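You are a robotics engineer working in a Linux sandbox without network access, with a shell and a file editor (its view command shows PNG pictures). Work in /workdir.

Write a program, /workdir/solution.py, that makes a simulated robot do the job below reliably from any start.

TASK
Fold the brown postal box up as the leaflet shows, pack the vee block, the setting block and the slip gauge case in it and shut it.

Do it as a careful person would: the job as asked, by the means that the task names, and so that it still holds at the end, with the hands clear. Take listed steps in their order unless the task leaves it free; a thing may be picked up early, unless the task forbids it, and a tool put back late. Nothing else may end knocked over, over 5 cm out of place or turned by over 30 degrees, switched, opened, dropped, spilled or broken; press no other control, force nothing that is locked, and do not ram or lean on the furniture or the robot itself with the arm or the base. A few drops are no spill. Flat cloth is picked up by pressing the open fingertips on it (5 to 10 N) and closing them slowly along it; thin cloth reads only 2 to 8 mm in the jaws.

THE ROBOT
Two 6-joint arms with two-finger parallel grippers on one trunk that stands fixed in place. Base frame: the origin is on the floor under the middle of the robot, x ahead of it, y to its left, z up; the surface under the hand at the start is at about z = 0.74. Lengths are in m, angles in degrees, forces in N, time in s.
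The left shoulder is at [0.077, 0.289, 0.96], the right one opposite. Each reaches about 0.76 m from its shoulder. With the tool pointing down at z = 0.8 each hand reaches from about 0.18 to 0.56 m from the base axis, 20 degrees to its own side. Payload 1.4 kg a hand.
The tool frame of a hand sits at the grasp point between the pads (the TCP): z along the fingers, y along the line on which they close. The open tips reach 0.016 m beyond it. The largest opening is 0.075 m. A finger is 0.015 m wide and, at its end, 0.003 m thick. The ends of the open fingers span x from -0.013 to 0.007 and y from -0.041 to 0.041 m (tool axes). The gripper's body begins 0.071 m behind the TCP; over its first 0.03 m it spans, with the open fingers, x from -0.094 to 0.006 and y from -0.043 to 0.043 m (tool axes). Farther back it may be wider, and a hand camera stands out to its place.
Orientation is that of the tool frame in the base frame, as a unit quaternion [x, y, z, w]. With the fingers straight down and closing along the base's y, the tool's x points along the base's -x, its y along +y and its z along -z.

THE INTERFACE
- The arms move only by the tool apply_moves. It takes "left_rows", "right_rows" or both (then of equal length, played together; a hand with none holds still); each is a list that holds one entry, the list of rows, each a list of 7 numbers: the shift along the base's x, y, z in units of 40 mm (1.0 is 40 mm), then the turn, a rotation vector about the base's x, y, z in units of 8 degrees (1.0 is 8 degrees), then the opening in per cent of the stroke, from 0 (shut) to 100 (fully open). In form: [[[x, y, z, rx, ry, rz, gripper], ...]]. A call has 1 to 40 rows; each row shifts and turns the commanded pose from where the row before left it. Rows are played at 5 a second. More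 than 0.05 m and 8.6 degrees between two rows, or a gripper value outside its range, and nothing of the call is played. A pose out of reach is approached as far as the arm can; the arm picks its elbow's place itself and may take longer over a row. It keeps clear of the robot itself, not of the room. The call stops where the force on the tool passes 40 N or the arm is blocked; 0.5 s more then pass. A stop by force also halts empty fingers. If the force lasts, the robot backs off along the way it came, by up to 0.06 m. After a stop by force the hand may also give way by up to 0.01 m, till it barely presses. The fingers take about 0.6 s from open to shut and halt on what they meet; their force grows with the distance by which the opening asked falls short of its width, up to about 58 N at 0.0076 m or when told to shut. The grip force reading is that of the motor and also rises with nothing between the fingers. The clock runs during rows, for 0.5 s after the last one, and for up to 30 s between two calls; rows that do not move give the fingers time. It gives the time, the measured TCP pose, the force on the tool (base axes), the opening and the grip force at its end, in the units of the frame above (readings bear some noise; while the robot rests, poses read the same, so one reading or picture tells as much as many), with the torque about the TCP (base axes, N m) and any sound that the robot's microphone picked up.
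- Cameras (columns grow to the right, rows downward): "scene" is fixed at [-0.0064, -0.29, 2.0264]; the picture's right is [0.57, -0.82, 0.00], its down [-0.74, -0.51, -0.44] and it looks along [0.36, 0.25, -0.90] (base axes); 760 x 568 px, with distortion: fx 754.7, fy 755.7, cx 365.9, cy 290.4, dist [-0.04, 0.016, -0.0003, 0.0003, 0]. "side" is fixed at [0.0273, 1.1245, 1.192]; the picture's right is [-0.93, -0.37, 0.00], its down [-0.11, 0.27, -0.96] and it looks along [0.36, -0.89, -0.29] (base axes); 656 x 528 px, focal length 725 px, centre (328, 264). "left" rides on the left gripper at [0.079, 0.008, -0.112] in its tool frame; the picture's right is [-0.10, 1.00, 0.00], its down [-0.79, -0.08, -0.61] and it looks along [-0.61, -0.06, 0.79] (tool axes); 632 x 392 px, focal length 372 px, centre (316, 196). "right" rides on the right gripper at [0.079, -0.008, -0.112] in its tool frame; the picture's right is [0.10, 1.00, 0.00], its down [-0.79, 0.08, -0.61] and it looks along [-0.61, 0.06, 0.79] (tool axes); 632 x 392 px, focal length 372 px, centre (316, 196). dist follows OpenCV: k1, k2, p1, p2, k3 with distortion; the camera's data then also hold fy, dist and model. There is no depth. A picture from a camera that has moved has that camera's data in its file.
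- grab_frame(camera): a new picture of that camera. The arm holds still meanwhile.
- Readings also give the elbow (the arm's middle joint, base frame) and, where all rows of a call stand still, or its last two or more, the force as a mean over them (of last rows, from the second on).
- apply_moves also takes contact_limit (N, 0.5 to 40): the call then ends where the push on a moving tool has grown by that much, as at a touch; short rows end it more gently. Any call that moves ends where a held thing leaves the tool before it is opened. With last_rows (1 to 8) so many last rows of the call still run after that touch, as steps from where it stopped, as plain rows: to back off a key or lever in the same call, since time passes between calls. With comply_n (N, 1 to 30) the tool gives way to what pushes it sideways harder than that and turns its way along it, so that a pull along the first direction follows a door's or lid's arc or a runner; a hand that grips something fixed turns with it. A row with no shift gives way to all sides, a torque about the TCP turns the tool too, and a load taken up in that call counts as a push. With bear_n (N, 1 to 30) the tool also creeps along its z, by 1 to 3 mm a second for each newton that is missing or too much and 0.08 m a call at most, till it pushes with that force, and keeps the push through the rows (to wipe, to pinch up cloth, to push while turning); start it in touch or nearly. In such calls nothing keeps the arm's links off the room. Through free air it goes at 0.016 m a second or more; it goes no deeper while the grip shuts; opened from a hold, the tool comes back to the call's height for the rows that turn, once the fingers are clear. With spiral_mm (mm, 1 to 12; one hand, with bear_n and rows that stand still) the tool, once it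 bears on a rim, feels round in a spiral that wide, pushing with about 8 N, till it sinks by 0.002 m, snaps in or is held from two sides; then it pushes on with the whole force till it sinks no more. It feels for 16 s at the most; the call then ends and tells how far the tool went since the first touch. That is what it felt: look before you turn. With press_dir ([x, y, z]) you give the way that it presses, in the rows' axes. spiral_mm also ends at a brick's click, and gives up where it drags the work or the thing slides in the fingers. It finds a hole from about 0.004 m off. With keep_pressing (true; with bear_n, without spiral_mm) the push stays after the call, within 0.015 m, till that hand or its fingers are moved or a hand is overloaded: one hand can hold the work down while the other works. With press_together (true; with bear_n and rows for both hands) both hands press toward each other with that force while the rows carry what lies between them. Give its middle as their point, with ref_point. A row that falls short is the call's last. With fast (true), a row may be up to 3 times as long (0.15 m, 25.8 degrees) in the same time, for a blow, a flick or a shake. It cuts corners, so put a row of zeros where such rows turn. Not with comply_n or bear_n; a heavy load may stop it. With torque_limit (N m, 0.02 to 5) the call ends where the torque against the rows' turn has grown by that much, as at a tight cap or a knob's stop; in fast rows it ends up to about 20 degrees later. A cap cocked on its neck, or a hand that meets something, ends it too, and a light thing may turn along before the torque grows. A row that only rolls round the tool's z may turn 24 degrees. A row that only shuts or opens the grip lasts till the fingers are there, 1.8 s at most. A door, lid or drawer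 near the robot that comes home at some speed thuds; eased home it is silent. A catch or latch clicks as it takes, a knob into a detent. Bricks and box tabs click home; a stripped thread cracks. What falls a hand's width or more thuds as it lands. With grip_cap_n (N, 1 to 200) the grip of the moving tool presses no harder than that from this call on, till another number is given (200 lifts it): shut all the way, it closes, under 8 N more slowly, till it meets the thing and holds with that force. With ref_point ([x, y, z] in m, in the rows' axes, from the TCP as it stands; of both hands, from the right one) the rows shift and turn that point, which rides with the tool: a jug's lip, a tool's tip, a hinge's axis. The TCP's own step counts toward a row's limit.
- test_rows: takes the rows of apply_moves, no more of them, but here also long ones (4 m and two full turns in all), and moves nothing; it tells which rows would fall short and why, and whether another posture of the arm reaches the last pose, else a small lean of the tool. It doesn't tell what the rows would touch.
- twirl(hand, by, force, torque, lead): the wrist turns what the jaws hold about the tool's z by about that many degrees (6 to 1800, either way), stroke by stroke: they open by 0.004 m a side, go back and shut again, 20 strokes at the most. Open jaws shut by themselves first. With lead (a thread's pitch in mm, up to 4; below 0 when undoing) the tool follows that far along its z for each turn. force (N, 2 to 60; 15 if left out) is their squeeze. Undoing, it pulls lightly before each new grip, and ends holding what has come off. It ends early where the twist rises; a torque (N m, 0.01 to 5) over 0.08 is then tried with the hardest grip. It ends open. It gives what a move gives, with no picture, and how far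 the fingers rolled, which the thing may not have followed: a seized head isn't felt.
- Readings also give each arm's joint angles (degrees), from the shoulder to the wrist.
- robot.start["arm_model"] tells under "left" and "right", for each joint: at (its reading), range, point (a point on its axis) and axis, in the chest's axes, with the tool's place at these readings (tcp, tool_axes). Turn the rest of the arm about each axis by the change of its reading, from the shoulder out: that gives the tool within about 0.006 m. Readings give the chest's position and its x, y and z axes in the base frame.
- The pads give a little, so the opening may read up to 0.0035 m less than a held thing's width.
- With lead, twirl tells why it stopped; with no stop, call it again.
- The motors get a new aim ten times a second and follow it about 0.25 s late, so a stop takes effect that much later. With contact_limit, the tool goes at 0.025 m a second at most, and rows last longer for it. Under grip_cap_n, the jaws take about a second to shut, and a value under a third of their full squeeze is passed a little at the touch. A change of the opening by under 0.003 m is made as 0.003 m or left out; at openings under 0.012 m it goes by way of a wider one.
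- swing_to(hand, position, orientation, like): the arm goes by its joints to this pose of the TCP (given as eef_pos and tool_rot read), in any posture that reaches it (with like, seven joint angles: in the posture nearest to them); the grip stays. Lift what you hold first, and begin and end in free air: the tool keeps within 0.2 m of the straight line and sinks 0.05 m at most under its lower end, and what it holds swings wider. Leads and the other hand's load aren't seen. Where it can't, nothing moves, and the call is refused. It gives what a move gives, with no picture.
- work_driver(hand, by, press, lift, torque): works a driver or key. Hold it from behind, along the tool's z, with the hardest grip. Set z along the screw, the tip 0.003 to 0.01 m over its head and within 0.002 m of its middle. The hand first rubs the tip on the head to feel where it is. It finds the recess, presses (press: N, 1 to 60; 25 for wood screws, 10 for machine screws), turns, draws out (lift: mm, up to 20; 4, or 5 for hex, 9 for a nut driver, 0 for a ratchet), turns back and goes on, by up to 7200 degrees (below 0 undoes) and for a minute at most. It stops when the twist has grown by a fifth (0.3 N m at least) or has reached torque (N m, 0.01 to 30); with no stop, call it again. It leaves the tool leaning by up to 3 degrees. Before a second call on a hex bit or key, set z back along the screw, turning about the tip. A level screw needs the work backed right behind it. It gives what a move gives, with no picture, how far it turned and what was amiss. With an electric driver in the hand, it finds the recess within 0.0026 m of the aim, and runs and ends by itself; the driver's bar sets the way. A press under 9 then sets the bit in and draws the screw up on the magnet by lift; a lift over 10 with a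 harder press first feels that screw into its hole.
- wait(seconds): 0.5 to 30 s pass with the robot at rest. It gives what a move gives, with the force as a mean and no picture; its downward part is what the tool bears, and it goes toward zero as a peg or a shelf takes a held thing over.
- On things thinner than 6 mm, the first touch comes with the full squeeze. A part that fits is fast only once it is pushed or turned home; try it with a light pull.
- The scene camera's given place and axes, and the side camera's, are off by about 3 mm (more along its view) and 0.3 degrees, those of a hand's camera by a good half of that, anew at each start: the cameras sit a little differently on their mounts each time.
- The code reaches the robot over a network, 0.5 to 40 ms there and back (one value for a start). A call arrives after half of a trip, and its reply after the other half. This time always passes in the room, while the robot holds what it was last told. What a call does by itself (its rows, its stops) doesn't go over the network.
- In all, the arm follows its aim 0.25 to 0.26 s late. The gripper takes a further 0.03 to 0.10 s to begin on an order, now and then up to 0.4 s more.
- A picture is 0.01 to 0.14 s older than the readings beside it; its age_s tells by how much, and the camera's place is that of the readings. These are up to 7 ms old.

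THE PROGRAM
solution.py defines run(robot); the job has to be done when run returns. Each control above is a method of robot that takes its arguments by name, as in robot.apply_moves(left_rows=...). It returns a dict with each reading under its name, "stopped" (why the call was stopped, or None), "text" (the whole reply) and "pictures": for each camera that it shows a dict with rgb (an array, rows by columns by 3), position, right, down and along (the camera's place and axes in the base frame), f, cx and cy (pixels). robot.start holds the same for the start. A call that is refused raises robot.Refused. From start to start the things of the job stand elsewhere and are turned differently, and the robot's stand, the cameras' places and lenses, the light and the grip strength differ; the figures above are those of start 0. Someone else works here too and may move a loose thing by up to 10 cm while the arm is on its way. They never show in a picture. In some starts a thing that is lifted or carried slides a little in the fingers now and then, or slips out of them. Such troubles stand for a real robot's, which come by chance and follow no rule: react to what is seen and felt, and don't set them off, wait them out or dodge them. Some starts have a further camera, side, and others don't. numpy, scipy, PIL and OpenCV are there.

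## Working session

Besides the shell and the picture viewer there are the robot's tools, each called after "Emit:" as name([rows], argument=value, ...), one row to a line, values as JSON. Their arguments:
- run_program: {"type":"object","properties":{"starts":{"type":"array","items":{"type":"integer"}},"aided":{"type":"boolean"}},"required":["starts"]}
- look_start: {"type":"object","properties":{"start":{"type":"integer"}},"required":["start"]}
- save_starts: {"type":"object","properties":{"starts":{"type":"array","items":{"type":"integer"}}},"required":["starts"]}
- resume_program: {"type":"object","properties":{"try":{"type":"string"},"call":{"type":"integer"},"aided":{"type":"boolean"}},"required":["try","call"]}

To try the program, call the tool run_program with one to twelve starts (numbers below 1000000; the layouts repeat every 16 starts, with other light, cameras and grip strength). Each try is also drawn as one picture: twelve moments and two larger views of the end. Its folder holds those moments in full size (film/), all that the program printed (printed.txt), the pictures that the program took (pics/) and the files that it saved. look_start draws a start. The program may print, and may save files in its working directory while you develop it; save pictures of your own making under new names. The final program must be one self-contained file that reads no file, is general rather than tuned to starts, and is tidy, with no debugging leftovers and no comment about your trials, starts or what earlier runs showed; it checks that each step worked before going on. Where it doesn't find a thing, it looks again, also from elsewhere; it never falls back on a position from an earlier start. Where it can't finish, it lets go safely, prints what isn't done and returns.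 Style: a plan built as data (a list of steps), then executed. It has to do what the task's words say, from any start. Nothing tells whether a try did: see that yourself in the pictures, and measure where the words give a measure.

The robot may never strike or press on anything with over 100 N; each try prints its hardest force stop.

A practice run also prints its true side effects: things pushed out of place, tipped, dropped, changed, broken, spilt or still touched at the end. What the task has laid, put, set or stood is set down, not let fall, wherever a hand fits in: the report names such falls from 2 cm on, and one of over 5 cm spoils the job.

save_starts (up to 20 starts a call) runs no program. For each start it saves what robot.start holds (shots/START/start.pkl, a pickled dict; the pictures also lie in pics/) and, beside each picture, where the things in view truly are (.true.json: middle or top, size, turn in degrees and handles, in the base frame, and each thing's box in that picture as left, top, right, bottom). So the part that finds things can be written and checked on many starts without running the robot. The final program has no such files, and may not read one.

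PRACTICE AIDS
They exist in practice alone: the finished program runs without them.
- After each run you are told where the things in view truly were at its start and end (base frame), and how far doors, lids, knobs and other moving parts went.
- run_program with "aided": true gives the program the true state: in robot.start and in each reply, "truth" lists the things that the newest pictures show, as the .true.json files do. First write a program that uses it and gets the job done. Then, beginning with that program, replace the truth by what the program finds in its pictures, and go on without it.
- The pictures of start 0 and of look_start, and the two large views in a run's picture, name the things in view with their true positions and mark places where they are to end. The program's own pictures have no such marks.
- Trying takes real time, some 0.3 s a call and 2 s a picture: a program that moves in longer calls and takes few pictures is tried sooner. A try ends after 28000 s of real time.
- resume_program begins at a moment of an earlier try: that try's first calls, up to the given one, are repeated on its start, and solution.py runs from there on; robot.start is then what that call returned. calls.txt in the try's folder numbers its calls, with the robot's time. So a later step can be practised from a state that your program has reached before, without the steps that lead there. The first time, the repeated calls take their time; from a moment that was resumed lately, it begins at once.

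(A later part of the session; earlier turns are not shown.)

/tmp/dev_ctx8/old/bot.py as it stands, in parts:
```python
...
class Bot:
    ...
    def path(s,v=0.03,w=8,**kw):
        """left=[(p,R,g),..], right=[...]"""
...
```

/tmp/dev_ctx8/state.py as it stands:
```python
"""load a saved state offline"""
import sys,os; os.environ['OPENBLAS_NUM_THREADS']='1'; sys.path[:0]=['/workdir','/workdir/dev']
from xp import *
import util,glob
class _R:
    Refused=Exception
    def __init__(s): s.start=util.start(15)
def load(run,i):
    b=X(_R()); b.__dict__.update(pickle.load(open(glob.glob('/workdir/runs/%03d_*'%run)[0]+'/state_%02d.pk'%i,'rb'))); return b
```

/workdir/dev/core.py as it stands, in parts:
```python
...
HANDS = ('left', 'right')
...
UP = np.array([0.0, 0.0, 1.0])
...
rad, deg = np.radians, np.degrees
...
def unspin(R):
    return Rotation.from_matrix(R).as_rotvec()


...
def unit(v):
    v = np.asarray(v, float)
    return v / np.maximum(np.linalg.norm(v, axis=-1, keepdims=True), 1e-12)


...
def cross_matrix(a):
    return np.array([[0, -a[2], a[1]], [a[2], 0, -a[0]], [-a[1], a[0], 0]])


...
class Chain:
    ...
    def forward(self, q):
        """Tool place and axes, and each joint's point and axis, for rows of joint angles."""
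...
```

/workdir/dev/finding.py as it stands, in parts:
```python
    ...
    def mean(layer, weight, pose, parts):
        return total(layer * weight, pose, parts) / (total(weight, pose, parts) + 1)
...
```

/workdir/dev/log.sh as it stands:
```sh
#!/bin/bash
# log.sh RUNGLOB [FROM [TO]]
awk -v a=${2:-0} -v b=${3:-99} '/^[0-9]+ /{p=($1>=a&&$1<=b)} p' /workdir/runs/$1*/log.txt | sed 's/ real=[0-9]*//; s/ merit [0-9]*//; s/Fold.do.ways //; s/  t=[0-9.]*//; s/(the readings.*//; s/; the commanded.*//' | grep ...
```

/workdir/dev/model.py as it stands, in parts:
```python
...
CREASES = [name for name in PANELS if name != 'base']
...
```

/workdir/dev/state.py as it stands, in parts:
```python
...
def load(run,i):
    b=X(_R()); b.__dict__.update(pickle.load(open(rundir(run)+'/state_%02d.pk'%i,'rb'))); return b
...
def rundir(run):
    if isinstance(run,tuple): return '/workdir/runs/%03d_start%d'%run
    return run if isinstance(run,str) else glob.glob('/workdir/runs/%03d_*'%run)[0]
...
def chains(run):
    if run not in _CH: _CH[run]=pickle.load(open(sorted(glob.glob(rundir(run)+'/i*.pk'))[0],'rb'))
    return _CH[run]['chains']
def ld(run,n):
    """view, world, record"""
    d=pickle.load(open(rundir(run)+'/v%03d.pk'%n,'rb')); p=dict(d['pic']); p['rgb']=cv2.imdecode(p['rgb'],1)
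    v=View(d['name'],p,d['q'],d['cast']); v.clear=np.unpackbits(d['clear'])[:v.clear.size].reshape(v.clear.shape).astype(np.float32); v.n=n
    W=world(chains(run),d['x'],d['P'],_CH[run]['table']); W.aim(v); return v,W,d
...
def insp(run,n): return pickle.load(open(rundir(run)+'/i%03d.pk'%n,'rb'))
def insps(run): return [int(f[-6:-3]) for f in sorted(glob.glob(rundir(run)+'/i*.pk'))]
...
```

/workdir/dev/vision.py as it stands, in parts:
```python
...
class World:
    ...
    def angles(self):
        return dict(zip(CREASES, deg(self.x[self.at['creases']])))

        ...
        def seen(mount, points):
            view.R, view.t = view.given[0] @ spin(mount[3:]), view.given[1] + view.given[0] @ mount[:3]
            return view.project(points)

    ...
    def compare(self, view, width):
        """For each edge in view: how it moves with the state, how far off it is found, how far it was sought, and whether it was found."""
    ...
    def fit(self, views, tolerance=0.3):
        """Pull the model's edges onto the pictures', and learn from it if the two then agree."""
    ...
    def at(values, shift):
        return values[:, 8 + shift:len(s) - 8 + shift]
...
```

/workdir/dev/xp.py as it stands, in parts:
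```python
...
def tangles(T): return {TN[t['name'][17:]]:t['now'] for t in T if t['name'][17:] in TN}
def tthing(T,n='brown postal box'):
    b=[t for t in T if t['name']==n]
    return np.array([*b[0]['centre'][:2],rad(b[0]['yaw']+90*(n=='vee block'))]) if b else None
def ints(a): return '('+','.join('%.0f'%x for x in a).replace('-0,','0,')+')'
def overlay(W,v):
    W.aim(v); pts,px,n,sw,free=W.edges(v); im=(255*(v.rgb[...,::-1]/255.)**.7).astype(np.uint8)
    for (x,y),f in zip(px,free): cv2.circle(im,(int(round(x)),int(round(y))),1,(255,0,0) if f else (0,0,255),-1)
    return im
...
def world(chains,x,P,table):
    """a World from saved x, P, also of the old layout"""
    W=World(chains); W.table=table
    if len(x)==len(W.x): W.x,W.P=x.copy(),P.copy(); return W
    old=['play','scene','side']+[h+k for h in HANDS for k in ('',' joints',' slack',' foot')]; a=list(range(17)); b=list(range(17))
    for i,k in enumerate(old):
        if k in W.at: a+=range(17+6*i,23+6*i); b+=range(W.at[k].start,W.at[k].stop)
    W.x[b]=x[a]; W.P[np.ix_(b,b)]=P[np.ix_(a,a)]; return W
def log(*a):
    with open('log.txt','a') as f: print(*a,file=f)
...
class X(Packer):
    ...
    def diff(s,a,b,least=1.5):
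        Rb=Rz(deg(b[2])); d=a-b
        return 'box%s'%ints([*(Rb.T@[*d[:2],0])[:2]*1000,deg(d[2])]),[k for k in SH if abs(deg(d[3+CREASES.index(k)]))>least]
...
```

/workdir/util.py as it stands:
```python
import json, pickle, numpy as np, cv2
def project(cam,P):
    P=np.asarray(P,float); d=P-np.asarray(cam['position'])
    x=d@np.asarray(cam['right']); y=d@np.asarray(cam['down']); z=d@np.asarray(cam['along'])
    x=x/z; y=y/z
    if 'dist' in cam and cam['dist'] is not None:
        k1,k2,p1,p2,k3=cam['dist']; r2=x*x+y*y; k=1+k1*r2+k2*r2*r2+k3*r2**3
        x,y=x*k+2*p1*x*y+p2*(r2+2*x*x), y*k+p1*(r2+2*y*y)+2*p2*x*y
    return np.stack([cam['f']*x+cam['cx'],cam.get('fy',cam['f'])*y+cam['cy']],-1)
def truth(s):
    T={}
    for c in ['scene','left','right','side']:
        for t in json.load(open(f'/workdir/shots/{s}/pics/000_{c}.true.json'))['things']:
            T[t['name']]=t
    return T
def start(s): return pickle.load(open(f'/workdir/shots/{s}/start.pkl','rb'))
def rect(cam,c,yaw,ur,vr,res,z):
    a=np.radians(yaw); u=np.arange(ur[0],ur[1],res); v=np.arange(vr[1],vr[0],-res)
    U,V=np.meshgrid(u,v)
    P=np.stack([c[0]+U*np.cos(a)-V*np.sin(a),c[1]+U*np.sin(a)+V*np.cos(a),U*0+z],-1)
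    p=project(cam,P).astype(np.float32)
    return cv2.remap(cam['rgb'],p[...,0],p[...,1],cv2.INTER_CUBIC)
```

View /workdir/v/a.png

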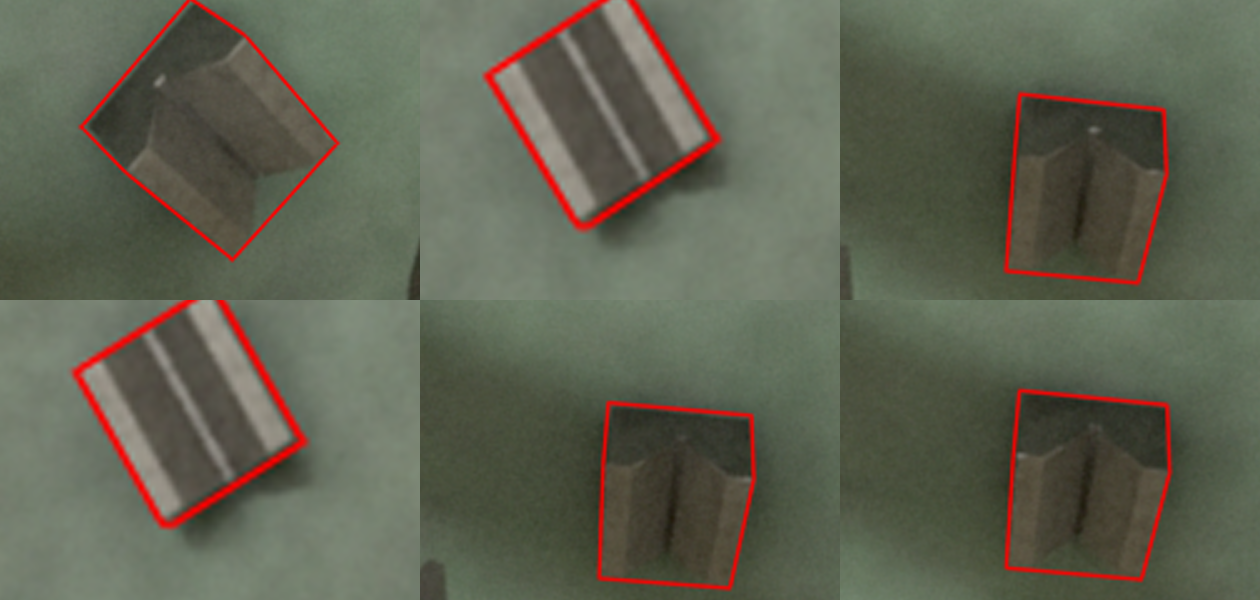

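```bash
cd /workdir && sed -n '/^class World/,$p' dev/vision.py; cat > /tmp/a.py <<'E'
import sys; sys.path[:0]=['/workdir/dev']
from state import *
run=(134,26)
for n in insps(run)[::6]:
    I=insp(run,n); W=world(I['chains'],I['x'],I['P'],I['table'])
    print(n,ints((I['est']-I['true'])[:3]*[1000,1000,57]),*[k+ints(W.x[W.at[k]]*(57.3*10 if 'joints' in k or 'slack' in k else 1000)) for k in W.at if k.startswith(('right','scene'))])
E
python3 /tmp/a.py
```

```text
class World:
    """What is known of the arms' errors, the cameras' errors and the box, with its uncertainty."""

    def __init__(self, chains):
        self.chains, self.table = chains, None
        spreads = {'box': [1.0, 1.0, 3.0], 'creases': rad([0.3] * len(CREASES)), 'scene': [0.004, 0.004, 0.008, *rad([0.35] * 3)]}
        spreads.update({camera + ' play': PLAY for camera in CAMERAS})
        for hand in HANDS:
            spreads[hand] = [0.0012, 0.0012, 0.002, *rad([0.15] * 3)]
            spreads[hand + ' joints'] = rad([1.0, 0.8, 1.2, 2.5, 2.0, 2.5])
            spreads[hand + ' slack'] = spreads[hand + ' lookout'] = SLACK
            spreads[hand + ' foot'] = [0.011, 0.011, 0.003, 0.01, 0.01, 0.001]
        ends = np.cumsum([len(s) for s in spreads.values()])
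        self.at = {name: slice(end - len(s), end) for (name, s), end in zip(spreads.items(), ends)}
        self.x = np.zeros(ends[-1])
        self.P = np.diag(np.concatenate(list(spreads.values())) ** 2)

    def reset(self, index, value, spread):
        self.x[index] = value
        self.P[index, :] = 0
        self.P[:, index] = 0
        self.P[index, index] = np.diag(np.square(spread)) if isinstance(index, slice) else spread ** 2

    def doubt(self, state, shift, bend):
        """Take the box's (x, y, yaw, creases) as known only this well; panels that lie flat or are locked are known better."""
        state = settled(state)
        bend = np.where((np.abs(state[3:]) < rad(4)) | (state[3:] == rad(90)), 0.3, bend)
        self.reset(slice(0, len(state)), state, np.r_[shift, shift, 7 * shift, rad(bend)])

    def slacken(self, hand, waiting):
        """An arm sags differently in each new posture, but at its lookout as it did there before."""
        slack, usual = self.at[hand + ' slack'], self.at[hand + ' lookout']
        self.reset(slack, 0, SLACK)
        if waiting:
            self.x[slack], self.P[slack] = self.x[usual], self.P[usual]
            self.P[:, slack] = self.P[:, usual]
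            self.P[slack, slack] += np.diag(0.1 * SLACK) ** 2

    def angles(self):
        return dict(zip(CREASES, deg(self.x[self.at['creases']])))

    def box(self, x=None):
        u, v, yaw = (self.x if x is None else x)[self.at['box']]
        return Rz(deg(yaw)), np.array([u, v, TABLE_Z])

    def joint_error(self, hand):
        return self.x[self.at[hand + ' joints']] + self.x[self.at[hand + ' slack']]

    def foot(self, hand):
        """The turn and shift by which a whole arm stands off its place."""
        error, shoulder = self.x[self.at[hand + ' foot']], self.chains[hand].points[1]
        return spin(error[3:]), shoulder + error[:3] - spin(error[3:]) @ shoulder

    def arm(self, hand, q):
        """Where the tool and the joints truly are at these readings."""
        p, R, points, axes = self.chains[hand].forward(q + self.joint_error(hand))
        turn, shift = self.foot(hand)
        return p @ turn.T + shift, turn @ R, points @ turn.T + shift, axes @ turn.T

    def aim(self, view):
        """Put the view's camera where it truly is; return how its shift and turn against the box follow the state."""
        R, t = view.given
        J = np.zeros((6, len(self.x)))
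        mount = self.x[self.at[view.name]] + self.x[self.at[view.name + ' play']]
        if view.name in HANDS:
            p0, R0 = self.chains[view.name].forward(view.q)[:2]
            p1, R1, points, axes = self.arm(view.name, view.q)
            R, t = R1 @ R0.T @ R, p1 + R1 @ R0.T @ (t - p0)
            J[:, self.at[view.name + ' joints']] = np.vstack([np.cross(axes, t - points).T, axes.T])
            J[:, self.at[view.name + ' slack']] = J[:, self.at[view.name + ' joints']]
            J[:, self.at[view.name + ' foot']] = np.block([[np.eye(3), -cross_matrix(t - points[1])], [0 * R, np.eye(3)]])
        J[:, self.at[view.name]] = J[:, self.at[view.name + ' play']] = np.kron(np.eye(2), R)
        view.R, view.t = R @ spin(mount[3:]), t + R @ mount[:3]
        i = self.at['box'].start
        J[0, i] = J[1, i + 1] = J[5, i + 2] = -1
        J[:3, i + 2] = -np.cross(UP, view.t - self.box()[1])
        return J

    def fit_mount(self, view):
        """Learn from the outline of the open fingers how a hand's camera sits."""
        p, R = self.chains[view.name].forward(view.q)[:2]
        parts = (np.arange(3)[:, None, None] + 0.5) / 3
        outlines = [((FINGER + [0, STROKE / 2, 0]) * [1, s, 1]) @ R.T + p for s in (-1, 1)]
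        points = np.concatenate([(o[:-1] + np.diff(o, axis=0) * parts).reshape(-1, 3) for o in outlines])
        ways = np.concatenate([np.tile(unit(np.diff(o, axis=0)), (3, 1)) for o in outlines])

        def seen(mount, points):
            view.R, view.t = view.given[0] @ spin(mount[3:]), view.given[1] + view.given[0] @ mount[:3]
            return view.project(points)

        at = self.at[view.name]
        mount, prior = np.zeros(6), np.linalg.inv(self.P[at, at])
        layers = np.exp(view.light) / np.exp(view.light).mean(), 2 * view.warm
        for reach in (14, 10, 7, 5, 4, 3, 3):
            pixels = seen(mount, points)
            normal = unit(seen(mount, points + 0.001 * ways) - pixels)[:, ::-1] * [1, -1]
            H = np.stack([((seen(mount + 1e-5 * e, points) - pixels) * normal).sum(1) / 1e-5 for e in np.eye(6)], 1)
            s = np.arange(-reach - 1, reach + 1.1, 0.5)
            line = np.stack([view.sample(layer, pixels[:, None] + s[:, None] * normal[:, None]) for layer in layers], -1)
            offset, strength = peaks(np.linalg.norm(line[:, 4:] - line[:, :-4], axis=-1)
                                     * (1 - 0.3 * (s[2:-2] / reach) ** 2), s[2:-2])
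            step, information = robust_step(H[strength > 0.08], offset[strength > 0.08], 0.3 * reach, prior, -mount)
            mount = mount + step
        self.x[at], self.P[at, at] = mount, np.linalg.inv(information)

    def edges(self, view):
        """The box's edges that the view should show."""
        Rb, tb = self.box()
        angles = self.angles()
        placed = fold(angles)
        R = np.array([placed[n][0] for n in NAMES])[EDGE_PANEL]
        t = np.array([placed[n][1] for n in NAMES])[EDGE_PANEL]
        p = np.einsum('nij,nj->ni', R, EDGE_POINT) + t
        way = np.einsum('nij,nj->ni', R, EDGE_WAY)
        face = R[:, :, 2]
        out = np.cross(way, face)
        eye = Rb.T @ (view.t - tb)
        across = unit(np.cross(way, p - eye))
        across *= np.sign((across * out).sum(1))[:, None]
        p = p + face * np.sign((face * across).sum(1))[:, None] * CARD / 2
        bent = np.array([1e3] + [abs(angles[n]) for n in CREASES])[EDGE_CREASE] > 30
        reach = np.linalg.norm(p - eye, axis=1)
        pixel = (reach / view.f[0])[:, None]
        front, _ = first_panel(placed, eye, p - eye - across * pixel)
        _, behind = first_panel(placed, eye, p - eye + across * pixel * 3)
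        points = p @ Rb.T + tb
        pixels = view.project(points)
        keep = bent & ((1 - front) * reach < 0.006) & view.holds(pixels, 3) & ((points - view.t) @ view.R[:, 2] > 0.03)
        keep &= (np.abs((unit(p - eye) * way).sum(1)) < 0.95) & (view.sample(view.clear, pixels) > 0.5)
        tangent = unit(view.project(points + 0.001 * way @ Rb.T) - pixels)
        normal = np.c_[tangent[:, 1], -tangent[:, 0]]
        normal *= np.sign(((view.project(points + 0.001 * across @ Rb.T) - pixels) * normal).sum(1))[:, None]
        hinges = []
        for name in CREASES:
            R, t = placed[name]
            hinges.append((on_blank(PANELS[name][1]) @ R.T + t) @ Rb.T + tb)
        hinges = np.array(hinges)
        swing = np.cross(unit(hinges[:, 1] - hinges[:, 0]), points[keep, None] - hinges[:, 0])
        swing *= CARRIES[EDGE_PANEL[keep]][..., None]
        return points[keep], pixels[keep], normal[keep], swing, behind[keep] < 0

    def compare(self, view, width):
        """For each edge in view: how it moves with the state, how far off it is found, how far it was sought, and whether it was found."""
        J = self.aim(view)
        points, pixels, normal, swing, free = self.edges(view)
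        free &= inside(self.table, view.beyond(points)) > 0.01
        by_point = np.stack([((view.project(points + 1e-4 * e) - pixels) * normal).sum(1) / 1e-4 for e in np.eye(3)], 1)
        H = -np.c_[by_point, np.cross(points - view.t, by_point)] @ J
        H[:, self.at['creases']] = np.einsum('nki,ni->nk', swing, by_point)
        reach = np.clip(width * np.sqrt(((H @ self.P) * H).sum(1)), 3, 60)
        offset, found = edge_offsets(view, pixels, normal, reach, free)
        return H, offset, reach, found & (free | (reach < 12))

    def fit(self, views, tolerance=0.3):
        """Pull the model's edges onto the pictures', and learn from it if the two then agree."""
        for view in views:
            self.reset(self.at[view.name + ' play'], 0, PLAY)
        x0, prior = self.x.copy(), np.linalg.inv(self.P)
        for width in (2.5, 2.5, 2, 1.5, 1.1, 0.75, 0.5, 0.3, 0.15, 0, 0):
            H, offset, reach, found = map(np.concatenate, zip(*[self.compare(view, width) for view in views]))
            step, information = robust_step(H[found], offset[found], 0.38 * reach[found], prior, x0 - self.x)
            self.x += step
        agreed = self.misfit(views) < tolerance
        self.x, P = (self.x, np.linalg.inv(information)) if agreed else (x0, self.P)
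        self.P = (P + P.T) / 2
        for view in views:
            self.aim(view)
        return agreed

    def misfit(self, views):
        """The share of the box in the pictures that is not where the model has it."""
        panels, explained, card = slabs(self.x[self.at['box']], self.angles()), 500, 500
        for view in views:
            self.aim(view)
            pixels = np.stack(np.meshgrid(*[np.arange(2, end, 4) for end in view.size]), -1)
            top = np.uint8(inside(self.table, view.on_table(pixels)) > 0.015).reshape(pixels.shape[:2])
            evidence = (view.card - view.table) * view.clear * cv2.resize(top, view.card.shape[::-1])
            explained, card = explained + view.total(evidence, panels), card + evidence[evidence > 0].sum()
        return 1 - explained / card


def edge_offsets(view, pixels, normal, reach, free):
    """Along each normal, where card gives way to the table (at free edges) or to card of another shade."""
    far = int(np.ceil(reach.max(initial=3))) + 4
    s = np.arange(-far, far + 0.1, 0.5)
    line = pixels[:, None] + s[:, None] * normal[:, None]
    card, table, red = (view.sample(image, line) for image in (view.card, view.table, view.red))

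    def at(values, shift):
        return values[:, 8 + shift:len(s) - 8 + shift]
    drop = (at(red, -2) - at(red, 2)) / np.maximum(at(red, -4), at(red, 4))
    score = np.maximum(at(card, -5), at(card, -8)) * np.where(
        free[:, None], np.maximum(at(table, 4), at(table, 8)) * np.maximum(drop, -0.7 * drop), np.abs(drop))
    far_out = s[8:-8] / reach[:, None]
    offset, strength = peaks(score * (np.abs(far_out) <= 1) * view.holds(at(line, 0)) * (1 - 0.4 * far_out ** 2), s[8:-8])
    return offset, strength > 0.08


def peaks(score, s):
    """Where along s each row of scores is highest, and how high."""
    k = np.clip(score.argmax(1), 1, len(s) - 2)
    a, b, c = (score[np.arange(len(k)), k + d] for d in (-1, 0, 1))
    return s[k] + (s[1] - s[0]) * np.clip(0.5 * (a - c) / np.minimum(a - 2 * b + c, -1e-6), -1, 1), b


def robust_step(H, offset, scale, prior, pull):
    """The change of state that explains most of the offsets, and the information that it rests on."""
    step = np.zeros(len(pull))
    for _ in range(5):
        weight = 1 / (1 + ((offset - H @ step) / scale) ** 2) ** 2 / scale ** 2
        information = prior + H.T @ (H * weight[:, None])
        step = np.linalg.solve(information, H.T @ (weight * offset) + prior @ pull)
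    return step, information
11 (-10,4,-0) scene(0,0,1,4,-3,1) scene play(0,0,0,0,0,0) right play(0,0,0,0,0,-0) right(1,0,-1,-1,1,1) right joints(-11,7,20,74,-21,-26) right slack(0,0,0,0,0,0) right lookout(0,0,0,0,0,0) right foot(18,-1,0,-3,10,-0)
38 (-11,4,0) scene(-1,2,3,7,-4,2) scene play(0,0,0,0,0,1) right play(0,0,0,-1,-1,0) right(1,0,-1,-1,1,1) right joints(-7,7,23,72,-21,-21) right slack(0,0,0,-2,0,1) right lookout(0,0,0,-4,0,1) right foot(20,-1,0,-2,4,-0)
63 (-10,5,0) scene(-1,4,3,9,-3,0) scene play(0,0,0,1,0,1) right play(0,0,0,-1,1,-0) right(1,1,-1,0,2,1) right joints(-6,6,22,72,-23,-19) right slack(0,0,1,0,0,-1) right lookout(0,0,1,0,0,-1) right foot(22,-2,-1,-5,-1,-0)
92 (-11,4,-0) scene(-2,1,2,7,-3,1) scene play(0,0,0,0,-1,-0) right play(0,0,0,0,0,1) right(1,1,-1,0,3,1) right joints(-4,6,24,71,-24,-17) right slack(0,0,1,0,1,-0) right lookout(0,1,1,0,2,-0) right foot(23,-2,0,-6,-3,-0)
116 (-10,4,-0) scene(-2,-1,2,6,-3,2) scene play(0,0,0,0,-1,0) right play(0,0,0,0,0,-0) right(1,1,-1,2,3,1) right joints(-2,6,25,73,-27,-13) right slack(0,0,0,-1,5,-1) right lookout(0,1,0,-2,9,-2) right foot(23,-3,0,-7,-6,0)
142 (-11,4,0) scene(-2,-1,2,5,-3,2) scene play(0,0,0,0,-2,0) right play(0,0,0,0,1,-0) right(1,1,-1,2,3,1) right joints(-2,6,26,72,-27,-13) right slack(0,0,0,-1,5,-1) right lookout(0,1,0,-2,9,-2) right foot(24,-3,1,-6,-6,0)
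201 (-10,3,0) scene(-2,0,3,6,-3,2) scene play(0,0,0,2,-1,-0) right play(0,0,0,1,1,-0) right(1,1,-1,2,3,1) right joints(-1,6,26,72,-27,-13) right slack(0,0,0,-1,5,-2) right lookout(0,1,0,-2,9,-3) right foot(24,-3,1,-6,-6,0)
```

```bash
cd /workdir && cat > /tmp/a.py <<'E'
import sys; sys.path[:0]=['/workdir/dev']
from state import *
run=(134,26); ims=[]
for n in (173,197,200,220):
    v,W,d=ld(run,n); print(n,v.name,ints(deg(v.q)),ints(v.t*1000),ints(v.R[:,2]*100))
    ims.append(overlay(W,v))
print([t for t in d['truth'] if 'vee' in t['name']])
for n in range(1,170):
    d=pickle.load(open(rundir(run)+'/v%03d.pk'%n,'rb'))
    if d['name']=='right' and (n<20 or abs(deg(d['q'][0])-q0)>2): print(n,ints(deg(d['q'])),end='; ')
    if n==4: q0=deg(d['q'][0])
cv2.imwrite('/workdir/v/a.png',np.vstack([np.hstack(ims[:2]),np.hstack(ims[2:])]))
E
python3 /tmp/a.py; grep -h -A1 -E "(right|left) (vee|set|slip)" runs/1[0-3]*/log.txt | grep corr | sed 's/.*corr //' | tr '\n' ' '
```

```text
173 right (21,59,86,-33,66,-103) (667,-167,858) (-6,90,-43)
197 right (31,46,76,18,96,98) (466,65,933) (64,-38,-66)
200 right (32,61,36,59,106,48) (428,-5,947) (83,-16,-54)
220 right (33,62,29,66,106,49) (423,1,963) (81,-18,-55)
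[{'name': 'vee block', 'centre': [0.603, -0.05, 0.752], 'size': [0.04, 0.045, 0.025], 'yaw': 72.0, 'tilt': 0, 'foot_top_z': [0.74, 0.765]}]
4 (-8,-14,118,69,67,-72); 8 (56,51,60,40,95,59); 9 (62,49,58,33,100,-34); 10 (61,49,58,33,99,14); 13 (-8,-19,118,64,69,-71); 19 (-8,-19,118,64,69,-71); 41 (43,33,100,29,93,97); 45 (36,23,131,-13,82,91); 71 (39,54,50,49,103,34); 78 (33,40,89,43,77,84); 95 (63,59,49,61,92,-42); 99 (37,48,69,42,79,23); 103 (37,48,68,42,79,22); 107 (37,47,67,40,81,22); 111 (32,42,84,27,80,21); 115 (32,31,108,-4,69,33); (3,-4,-3) (2,-4,1) (3,-3,1) (3,-2,1) (-6,-6,2) (-2,-5,1) (8,-4,1) (-4,-5,-4) (1,-3,1) (1,-3,3) (1,-3,-0) (-6,3,1) (1,-4,1) (-2,-3,-0) (5,-2,-0) (-1,-3,0) (-1,3,-1) (5,-4,-3) (9,-6,-4) (2,-1,-4) (5,2,-5) (7,0,-3) (3,1,-4) (9,3,-1) (6,-1,-3) (8,2,-3) (6,-2,-2) (5,1,-3) (7,1,-3) (4,0,-4) (-3,-4,-1) (-5,-2,-3) (-4,-3,-2) (-5,-6,0) (-7,0,1) (-2,-5,1) (3,-1,1) (3,-2,1) (0,-4,0) (0,0,3) (5,-3,3) (0,-4,1) (2,-3,-1) (3,-2,1) (-1,-3,1) (-2,-3,1) (-2,-6,3) (0,-3,0) (1,-4,0) (1,-5,0) (-3,-3,1) (0,-1,-3) (-4,-2,-0) (-1,-1,4) (-1,-2,3) (-3,-2,-1) (-2,-3,1) (-1,-3,2) (-1,-4,2) (-3,-3,0) (-1,-4,1) (0,-3,-1) (1,-6,2) (0,-3,-1) (1,-6,3) (0,-3,-1) (1,-3,-2) (0,-1,4) (3,0,1) (-4,-5,1) (-3,-6,0) (1,-4,-0) (0,-3,-1) (6,1,1) (2,-1,-3) (3,0,-0) (3,1,1) (4,-3,-1) (3,0,-3) (3,-5,-3) (5,-1,-1) (-2,-4,-4) (-4,-3,2) (-2,-5,1) (5,2,-2) (-1,-3,1) (-2,-7,2) (2,-3,-1) (7,5,3) (5,2,1) (3,-4,-1) (1,-5,-2) (5,4,0) (15,-3,0) (7,8,2) (5,1,1) (2,0,-3) (3,-1,1) (8,1,1) (-4,-3,1) 
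```

View /workdir/v/a.png

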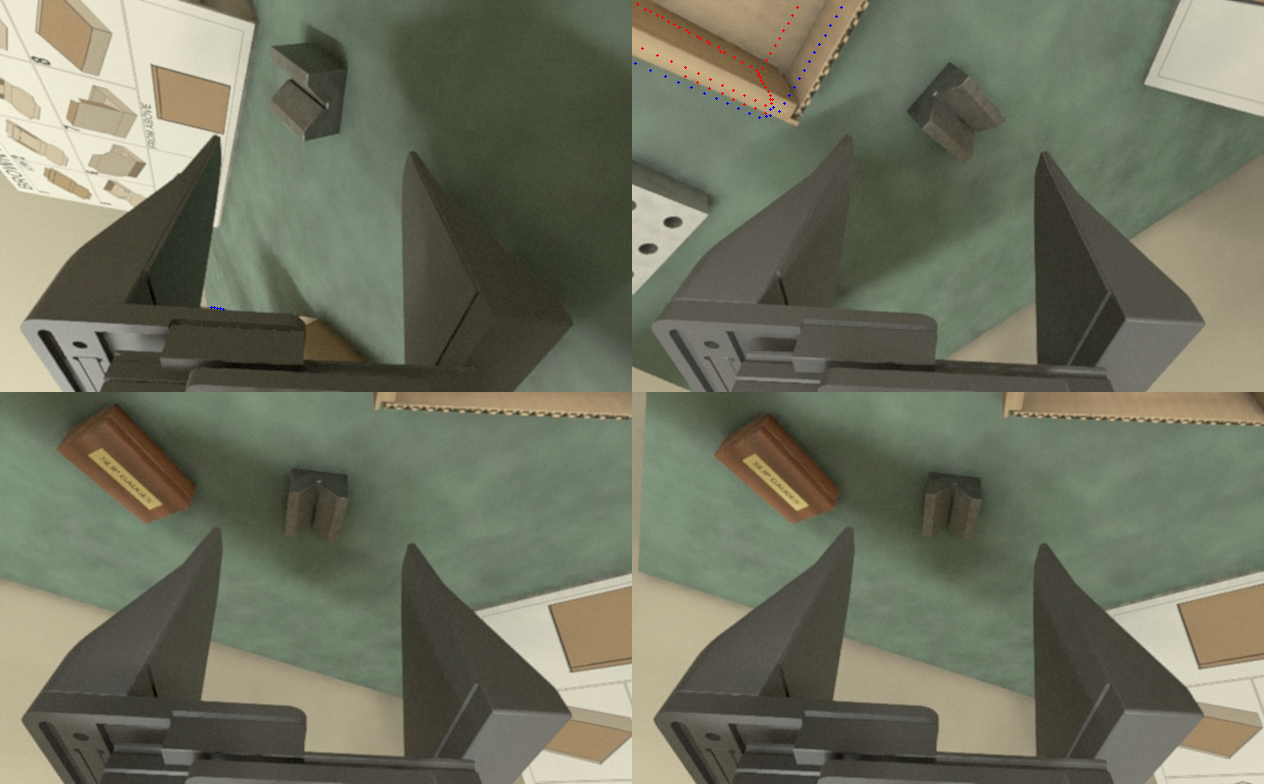

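```bash
cd /workdir && cat dev/ident.py; grep -n "^SLACK\|^PLAY" dev/*.py; sed -n '/^class Chain/,/^def /p' dev/core.py | head -60; dev/log.sh 134_start26 0 24 | grep -B1 -E "corr|moved" | cut -c1-90
```

```text
import sys; sys.path.insert(0,"/workdir/dev")
from replay import *
from scipy.optimize import least_squares
def free(W,X,d):
    v=d['view']; W.x=X.copy(); W.x[W.at['play']]=0; W.x[:3]=[.4325,.0485,rad(-48)]; W.x[W.at['creases']]=0
    W.aim(v); R0,t0=v.R,v.t; m=np.zeros(6)
    def put(m): v.R,v.t=spin(m[3:6])@R0,t0+m[:3]
    for reach in (22,16,12,9,7,5,4,3,3,3):
        put(m); pts,px,n,sw,fr,idx=W.edges(v); off,ok=outline_offsets(v,px,n,np.full(len(px),reach)); ok&=fr
        H=[]
        for e in np.eye(6): put(m+1e-5*e); H.append(((v.project(pts)-px)*n).sum(1)/1e-5)
        H=np.array(H).T; pr=np.diag(1/np.array([.02]*3+[.05]*3)**2)
        st,info=robust_step(H[ok],off[ok],.35*reach,pr,-m); m=m+st
    put(m); d.update(R=v.R,t=v.t,info=info,n=ok.sum(),rms=np.median(abs(off[ok]-H[ok]@st))*1.5)
def resid(W,D,z,model):
    out=[]
    for d in D:
        ch=W.chains[d['name']]; p0,R0,pts,ax=ch.forward(d['q']); tau=gravity_torques(pts,ax,p0,R0)
        p1,R1=ch.forward(d['q']+model(z[9:],d['q'],tau,d))[:2]; R,t=d['view'].given
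        R,t=R1@R0.T@R,p1+R1@R0.T@(t-p0); R,t=R@spin(z[6:9]),t+R@z[3:6]
        c=np.array([.43,.05,0]); R,t=Rz(deg(z[2]))@R,Rz(deg(z[2]))@(t-c)+c+[z[0],z[1],0]
        out.append(np.r_[d['t']-t,unspin(d['R']@R.T)])
    return np.array(out)
def solve(W,D,model,sig):
    sig=np.r_[.003,.003,.02,.002,.002,.003,[.003]*3,sig]
    L=[np.linalg.cholesky(np.linalg.inv(np.linalg.inv(d['info'])+np.diag([.0004]*3+[.001]*3)**2)).T for d in D]
    r=least_squares(lambda y:np.r_[np.concatenate([l@e for l,e in zip(L,resid(W,D,y*sig,model))]),y],np.zeros(len(sig))); z=r.x*sig
    E=resid(W,D,z,model); tip=np.array([e[:3]+np.cross(e[3:],d['R'][:,2]*.17) for e,d in zip(E,D)])*1000
    print('cost %.0f'%r.cost,'tip rms',tip.std(0),'rot',np.round(deg(E[:,3:]).std(0),2).tolist(),'box',z[:2]*1000,'%.1f'%deg(z[2]),'mount',z[3:6]*1000); print('  ',np.round(deg(z[9:]),2).reshape(-1,6).tolist()); return z
if __name__=='__main__':
    D=[load(f) for f in sorted(glob.glob('runs/039_start15/v*.pk'))[1:]]; W=world(15); X=D[0]['x']
    for d in D: free(W,X,d)
    print([(int(d['n']),round(float(d['rms']),2)) for d in D]); D=[d for d in D if d['n']>50 and d['rms']<.5]
    o=rad([3]*6); sg=rad([.01,.1,.2,1,1,1]); bl=rad([.5]*6)
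    solve(W,D,lambda e,q,t,d:e,o)
    solve(W,D,lambda e,q,t,d:e[:6]+e[6:]*t,np.r_[o,sg])
    solve(W,D,lambda e,q,t,d:e[:6]+e[6:12]*t+e[12:]*np.tanh(t/.1),np.r_[o,sg,bl])
    qm=np.mean([d['q'] for d in D],0)
    solve(W,D,lambda e,q,t,d:e[:6]+e[6:12]*t+e[12:]*(q-qm),np.r_[o,sg,bl*3])
    solve(W,D,lambda e,q,t,d:e[:6]+e[6:12]*t+e[12:18]*np.sin(q-qm)+e[18:]*(np.cos(q-qm)-1),np.r_[o,sg,bl*3,bl*3])
    solve(W,D,lambda e,q,t,d:e[:6]+e[6:12]*t+e[12:18]*np.sin(q-qm)+e[18:24]*(np.cos(q-qm)-1)+e[24:]*np.tanh(t/.1),np.r_[o,sg,bl*3,bl*3,bl])
dev/vision.py:94:SLACK = rad([0.1, 0.1, 0.12, 0.25, 0.25, 0.4])
dev/vision.py:95:PLAY = np.repeat([0.0004, 0.0015], 3)
class Chain:
    """Kinematics of one arm."""

    def __init__(self, model, chest):
        self.used = [i for i, r in enumerate(model['range']) if r[1] > r[0]]
        self.q0 = rad(np.array(model['at'])[self.used])
        self.limits = rad(np.array(model['range'])[self.used])
        self.points = np.array(model['point'])[self.used] + chest
        self.axes = unit(np.array(model['axis'])[self.used])
        self.p0 = np.array(model['tcp']) + chest
        self.R0 = orthonormal(np.array(model['tool_axes']).T)
        self.K = np.array([cross_matrix(a) for a in self.axes])
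        self.KK = self.K @ self.K
        a, b = self.axes[4], self.axes[5]
        s = np.linalg.lstsq(np.c_[a, -b], self.points[5] - self.points[4], rcond=None)[0]
        wrist = self.points[5] + s[1] * b
        self.wrist = self.R0.T @ (wrist - self.p0)
        self.foot = self.points[0] * [1, 1, 0]
        side = unit(self.axes[1] * [1, 1, 0])
        out = np.cross(side, UP)
        flat = lambda p: complex((p - self.foot) @ out, p[2])
        self.shoulder = flat(self.points[1])
        self.links = np.diff([flat(p) for p in (*self.points[1:4], wrist)])
        self.azimuth0 = np.arctan2(out[1], out[0])
        self.bend0 = np.arcsin(self.R0[:, 2] @ side)
        along = unit(self.R0[:, 2] - side * (self.R0[:, 2] @ side))
        self.pitch0 = np.arctan2(along[2], along @ out)
        hinge = np.cross(along, side)
        self.roll0 = np.arctan2(hinge @ self.R0[:, 1], hinge @ self.R0[:, 0])
        self.signs = np.sign([self.axes[0, 2], -1, -self.axes[2] @ side, -self.axes[3] @ side,
                              self.axes[4] @ hinge, -self.axes[5] @ self.R0[:, 2]])

    def forward(self, q):
        """Tool place and axes, and each joint's point and axis, for rows of joint angles."""
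        q = np.asarray(q, float)
        R = np.broadcast_to(np.eye(3), q.shape[:-1] + (3, 3))
        t = np.zeros(q.shape[:-1] + (3,))
        points, axes = [], []
        for i in range(6):
            points.append(R @ self.points[i] + t)
            axes.append(R @ self.axes[i])
            d = (q[..., i] - self.q0[i])[..., None, None]
            R = R @ (np.eye(3) + np.sin(d) * self.K[i] + (1 - np.cos(d)) * self.KK[i])
            t = points[-1] - R @ self.points[i]
        return R @ self.p0 + t, R @ self.R0, np.stack(points, -2), np.stack(axes, -2)

    def inverse(self, p, R):
        """Elbow-up joint angles for rows of poses, and how far each lies beyond the arm's length."""
        wrist = p + R @ self.wrist
        azimuth = np.arctan2(wrist[..., 1] - self.foot[1], wrist[..., 0] - self.foot[0])
        out = np.stack([np.cos(azimuth), np.sin(azimuth), 0 * azimuth], -1)
        side = np.cross(UP, out)
        z = R[..., :, 2]
        lean = np.clip((z * side).sum(-1), -1, 1)
        along = unit(z - side * lean[..., None])
        pitch = wrap(np.arctan2(along[..., 2], (along * out).sum(-1)) - self.pitch0)
        hinge = np.cross(along, side)
        roll = np.arctan2((hinge * R[..., :, 1]).sum(-1), (hinge * R[..., :, 0]).sum(-1))
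        span = (((wrist - self.foot) * out).sum(-1) + 1j * wrist[..., 2]
                - self.links[2] * np.exp(1j * pitch) - self.shoulder)
  left room 21 (box 21) #36 (383,149,-54)
    sight v29 corr (-1,3,-1)
--
  right room 16 (joints 16) #23 (385,147,-54)
    sight v41 corr (2,7,2)
--
  shifts.by_grip right slip gauge case room 23 (joints) #30 (402,151,-25)
    sight v71 corr (15,-3,0)
--
  move_box.by_grip left room 30 (joints) #14 (402,151,-25)
    sight v74 corr (0,3,-1)
--
  right room 18 (joints 18) #8 (406,167,39)
    sight v78 corr (-3,5,2)
--
  left room 15 (joints 15) #6 (407,167,40)
turn the front ear+ in: the box has been moved
--
  right room 22 (joints) #12 (401,155,16)
    sight v95 corr (-3,1,0)
--
  right room 16 (joints 22) #74 (403,152,16)
    sight v99 corr (-7,5,1)
--
  right room 16 (joints 21) #74 (404,152,16)
    sight v103 corr (-8,2,2)
--
  right room 16 (joints 24) #22 (405,152,16)
    sight v107 corr (-10,2,1)
--
  right room 16 (setting block 25) #4 (406,151,16)
    sight v111 corr (-2,4,1)
--
  move_box.by_grip left room 25 (joints) #14 (414,152,17)
    sight v132 corr (3,1,-1)
--
  move_box.by_grip left room 19 (box) #42 (467,80,30)
    sight v141 corr (0,-4,-1)
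```

```bash
cd /workdir && cat > dev/camposes.py <<'E'
"""true hand camera poses in logged views -> /tmp/cam_RUN.pk"""
import sys; sys.path[:0]=['/workdir/dev']
from state import *
import vision
from multiprocessing import Pool
def one(run):
    out=[]; Is=[insp(run,n) for n in insps(run)]; gauge=np.median([(I['est']-I['true'])[:2] for I in Is],0); seen={h:0 for h in HANDS}
    for f in sorted(glob.glob(run+'/v*.pk'))[4:]:
        n=int(f[-6:-3]); d=pickle.load(open(f,'rb'))
        if d['name']=='scene': continue
        I=[I for I in Is if n in I['views']]
        if I:
            seen[d['name']]+=1
            if seen[d['name']]%5!=1: continue
        v,W,d=ld(run,n); b=tthing(d['truth']); A={**W.angles(),**tangles(d['truth'])}
        if n<Is[0]['views'][0]: W.x=Is[0]['x'].copy()
        W.x[:3]=b+[*gauge,0]; W.x[3:17]=rad([A[k] for k in CREASES]); W.P=np.eye(len(W.x))*1e-12
        vision.PLAY=np.repeat([.005,.02],3)
        if not W.fit([v],.06): continue
        H,off,reach,fo=W.compare(v,0); at=W.at[v.name+' play']; K=np.kron(np.eye(2),v.R)
        if fo.sum()<40: continue
        out.append(dict(n=n,name=v.name,q=v.q,given=v.given,R=v.R,t=v.t-[*gauge,0],cov=K@W.P[at,at]@K.T,box=b,cnt=fo.sum(),share=fo.mean(),rms=np.median(abs(off[fo]))*1.5,time=d['t'],look=bool(I),chain=W.chains[v.name]))
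    pickle.dump(out,open('/tmp/cam_%s.pk'%run.split('/')[-1],'wb')); return run[14:],len(out),'%.2f'%np.median([o['rms'] for o in out])
if __name__=='__main__':
    runs=[d for r in sys.argv[1:] for d in sorted(glob.glob('/workdir/runs/%s*'%r))]
    print(Pool(2).map(one,runs,1))
E
time python3 dev/camposes.py 134 129 110
```

```text
[('134_start18', 41, '0.50'), ('134_start20', 51, '0.50'), ('134_start21', 31, '0.47'), ('134_start22', 22, '0.47'), ('134_start26', 43, '0.59'), ('134_start28', 37, '0.54'), ('129_start0', 28, '0.52'), ('129_start12', 42, '0.55'), ('129_start13', 37, '0.54'), ('129_start14', 38, '0.48'), ('129_start3', 43, '0.49'), ('129_start7', 31, '0.49'), ('110_start10', 21, '0.45'), ('110_start11', 30, '0.50'), ('110_start15', 40, '0.53'), ('110_start2', 41, '0.51'), ('110_start8', 34, '0.46'), ('110_start9', 44, '0.50')]
real	1m17.972s
user	2m20.660s
sys	0m1.986s
```

```bash
cd /workdir && cat > dev/ident.py <<'E'
"""which error model explains the true camera poses: marginal likelihood over all arms"""
import sys; sys.path[:0]=['/workdir/dev']
from state import *
from scipy.optimize import minimize
def torques(p,R,pts,ax):
    m=np.vstack([pts[2:],p+R@[-.04,0,-.09]]); w=np.array([12.5,7.25,2.25,4,6])
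    return np.array([(w*(np.arange(2,7)>j))@np.cross(m-pts[j],-UP)@ax[j] for j in range(6)])
def feats(d):
    ch=d['chain']; p,R,pts,ax=ch.forward(d['q']); Rg,tg=d['given']; q=d['q']
    p1,R1,pts,ax=ch.forward(q+d['off']); Rc,tc=R1@R.T@Rg,p1+R1@R.T@(tg-p)
    J=np.vstack([np.cross(ax,tc-pts).T,ax.T]); tau=torques(p1,R1,pts,ax)
    F={'off':J,'foot':np.block([[np.eye(3),-cross_matrix(tc-pts[1])],[0*R,np.eye(3)]]),'mount':np.kron(np.eye(2),Rc),'sag':J*tau,'lash':J*np.tanh(tau/.05),'sin':J*np.sin(q),'cos':J*np.cos(q),'gain':J*(q-rad([0,40,80,40,90,0])),
       'sin2':J*np.sin(2*q),'cos2':J*np.cos(2*q),'time':J*d['time']/1000}
    L=np.diff(np.vstack([pts,p1]),axis=0); F['len']=np.vstack([unit(L+1e-9).T,np.zeros((3,6))])
    for k,e in (('tiltA',unit(np.cross(ax,L+1e-6*UP))),('tiltB',unit(np.cross(ax,np.cross(ax,L+1e-6*UP))))): F[k]=np.vstack([np.cross(e,tc-pts).T,e.T])
    y=np.r_[d['t']-tc,unspin(d['R']@Rc.T)]+J@d['off']
    G=np.zeros((6,3)); G[0,0]=G[1,1]=.0004; G[:,2]=np.r_[np.cross(UP,tc-[*d['box'][:2],0]),UP]*rad(.3)
    return F,y,d['cov']*3+G@G.T
ARMS=[]
for f in sorted(glob.glob('/tmp/cam_*.pk')):
    D=pickle.load(open(f,'rb'))
    for h in HANDS:
        E=[d for d in D if d['name']==h and d['rms']<.8 and d['share']>.5]
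        for d in E: d['off']=np.zeros(6)
        ARMS.append((f[9:-3]+h[0],E))
def pack(E):
    Z=[feats(d) for d in E]; from scipy.linalg import block_diag
    F={k:np.vstack([z[0][k] for z in Z]) for k in Z[0][0]}
    return F,np.concatenate([z[1] for z in Z]),np.array([z[2] for z in Z]),np.array([z[0]['off'] for z in Z])
def solve(P,S):
    F,y,C,J=P; keys=[k for k in S if k not in('slack','play')]
    N=C+np.einsum('nij,j,nkj->nik',J,S['slack']**2,J)+np.diag(S['play']**2); Li=np.linalg.inv(np.linalg.cholesky(N))
    A=np.hstack([F[k]*S[k] for k in keys]); w=np.ones(len(C))
    Aw=Li@A.reshape(len(C),6,-1); yw=(Li@y.reshape(-1,6,1))[...,0]
    for _ in range(4):
        a=(Aw*w[:,None,None]).reshape(len(y),-1); H=a.T@a+np.eye(a.shape[1]); z=np.linalg.solve(H,a.T@(yw*w[:,None]).ravel()); r2=((yw-Aw@z)**2).sum(1); w=np.sqrt(12/(6+r2))
    nll=6*np.log(1+r2/6).sum()+z@z/2+np.linalg.slogdet(H)[1]/2-np.log(np.diagonal(Li,axis1=1,axis2=2)).sum()
    return nll,{k:z[6*i:6*i+6]*S[k] for i,k in enumerate(keys)},(y-A@z).reshape(-1,6)
BASE={'off':rad([1,.8,1.2,2.5,2,2.5]),'foot':np.array([.011,.011,.003,.01,.01,.001]),'mount':np.array([.0012,.0012,.002,*rad([.15]*3)]),'slack':rad([.1,.1,.12,.25,.25,.4]),'play':np.repeat([.0004,.0015],3)}
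for n,E in ARMS:
    for _ in range(2):
        o=solve(pack(E),BASE)[1]['off']
        for d in E: d['off']=o
PS=[pack(E) for n,E in ARMS]
def total(S): return sum(solve(P,S)[0] for P in PS)
if __name__=='__main__':
    b=total(BASE); one=np.ones(6); print(len(ARMS),sum(len(E) for n,E in ARMS),b)
    for name,ex in dict(sag={'sag':rad([.01,.1,.2,1,1,1])},lash={'lash':rad(.5)*one},ecc={'sin':rad(1.5)*one,'cos':rad(1.5)*one},gain={'gain':.02*one},ecc2={'sin2':rad(.7)*one,'cos2':rad(.7)*one},time={'time':rad(.5)*one},len={'len':.003*one},tilt={'tiltA':rad(.5)*one,'tiltB':rad(.5)*one}).items():
        print(name,['%.0f'%(total({**BASE,**{k:v*s for k,v in ex.items()}})-b) for s in (.3,1,3)])
E
time python3 dev/ident.py
```

```text
36 557 -16107.573513528043
sag ['4', '50', '165']
lash ['7', '54', '147']
ecc ['90', '339', '724']
gain ['61', '210', '417']
ecc2 ['65', '295', '661']
time ['12', '82', '232']
len ['-1', '39', '170']
tilt ['4', '91', '341']
real	0m1.651s
user	0m1.587s
sys	0m0.044s
```

```bash
cd /workdir && cat > /tmp/a.py <<'E'
import sys; sys.path[:0]=['/workdir/dev']
from ident import *
O=[]
for (n,E),P in zip(ARMS,PS):
    nll,z,r=solve(P,BASE); run='/workdir/runs/'+n[:-1]; I=insp(run,insps(run)[-1]); W=world(I['chains'],I['x'],I['P'],I['table']); h=E[0]['name']; O.append(np.r_[z['off']*573,z['foot']*1000])
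    if n[:3]=='134': print(n[9:],len(E),ints(z['off']*573),ints(z['foot']*1000),'ekf',ints(W.x[W.at[h+' joints']]*573),ints(W.x[W.at[h+' foot']]*1000),'res',ints(abs(r).max(0)*1000))
    if n=='134_start26r': print([(d['n'],ints(e[:3]*1000)) for d,e in zip(E,r)])
print(np.mean(O,0),np.std(O,0))
b=total(BASE)
for k in BASE: print(k,['%.0f'%(total({**BASE,k:BASE[k]*s})-b) for s in (.25,.5,2)])
E
python3 /tmp/a.py
```

```text
18l 26 (-11,3,4,14,-34,9) (6,5,-3,8,-3,0) ekf (-14,1,4,14,-32,9) (2,5,1,5,1,0) res (5,6,7,20,16,12)
18r 9 (0,4,-2,17,-6,3) (7,-3,-3,-7,-7,-0) ekf (0,1,1,15,-8,-1) (4,-2,-1,-11,-6,-0) res (3,8,3,27,21,12)
20l 36 (-1,3,6,35,-10,-12) (17,2,-1,7,-9,0) ekf (-3,5,6,33,-9,-13) (5,5,-2,6,-10,-0) res (7,4,9,16,23,18)
20r 11 (-3,8,-9,19,0,23) (3,-2,-2,-2,-2,0) ekf (-3,10,-10,19,0,22) (-7,2,-2,1,-4,0) res (4,4,5,13,21,19)
21l 17 (1,4,-1,11,14,-13) (2,-3,-2,5,-6,-0) ekf (3,3,-2,12,16,-10) (0,0,-2,3,-6,-0) res (4,4,3,11,16,17)
21r 9 (-2,1,4,-15,-17,9) (-3,-3,-1,-7,-8,-0) ekf (-3,8,-4,-11,-16,5) (-8,-4,1,-3,-11,0) res (3,2,2,8,17,17)
22l 15 (-6,7,-1,28,-13,3) (10,2,-3,3,-15,0) ekf (-10,7,0,26,-11,1) (6,7,-3,-2,-17,0) res (2,3,3,17,11,8)
22r 6 (5,6,0,10,20,15) (3,-1,-2,-2,-11,0) ekf (4,12,-7,16,17,14) (1,4,-3,4,-16,0) res (3,2,2,15,11,11)
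26l 26 (-1,-1,5,13,0,-29) (7,-2,-4,3,-8,-0) ekf (1,1,1,15,2,-29) (-5,2,-1,4,-6,-0) res (3,4,10,17,30,17)
26r 7 (-3,13,-7,95,-23,-17) (30,-9,0,-10,1,-0) ekf (-1,6,26,71,-27,-13) (24,-3,2,-7,-5,0) res (7,4,5,4,22,9)
[(8, '(0,-1,0)'), (9, '(6,-4,-3)'), (41, '(1,-1,-1)'), (45, '(5,0,1)'), (78, '(0,1,5)'), (95, '(-2,0,-1)'), (197, '(-7,-1,-3)')]
28l 18 (-3,1,-1,-15,7,2) (-8,-2,-2,4,-5,0) ekf (-2,3,-1,-17,9,3) (-12,5,-1,2,-6,0) res (3,4,4,16,14,13)
28r 10 (2,2,4,3,-18,-11) (6,-5,-2,-6,-8,0) ekf (-3,13,-6,9,-16,-17) (-1,3,-2,5,-14,-0) res (4,2,3,11,19,13)
[-1.8  4.2  0.7  7.6 -5.9 -0.9  3.  -1.1 -1.1 -1.3 -7.9  0. ] [ 4.9  3.6  4.4 25.7 14.1 23.6 10.3  4.1  1.5  7.6  5.3  0. ]
off ['416', '31', '91']
foot ['160', '18', '68']
mount ['112', '32', '40']
slack ['-338', '-284', '636']
play ['-27', '-22', '94']
```

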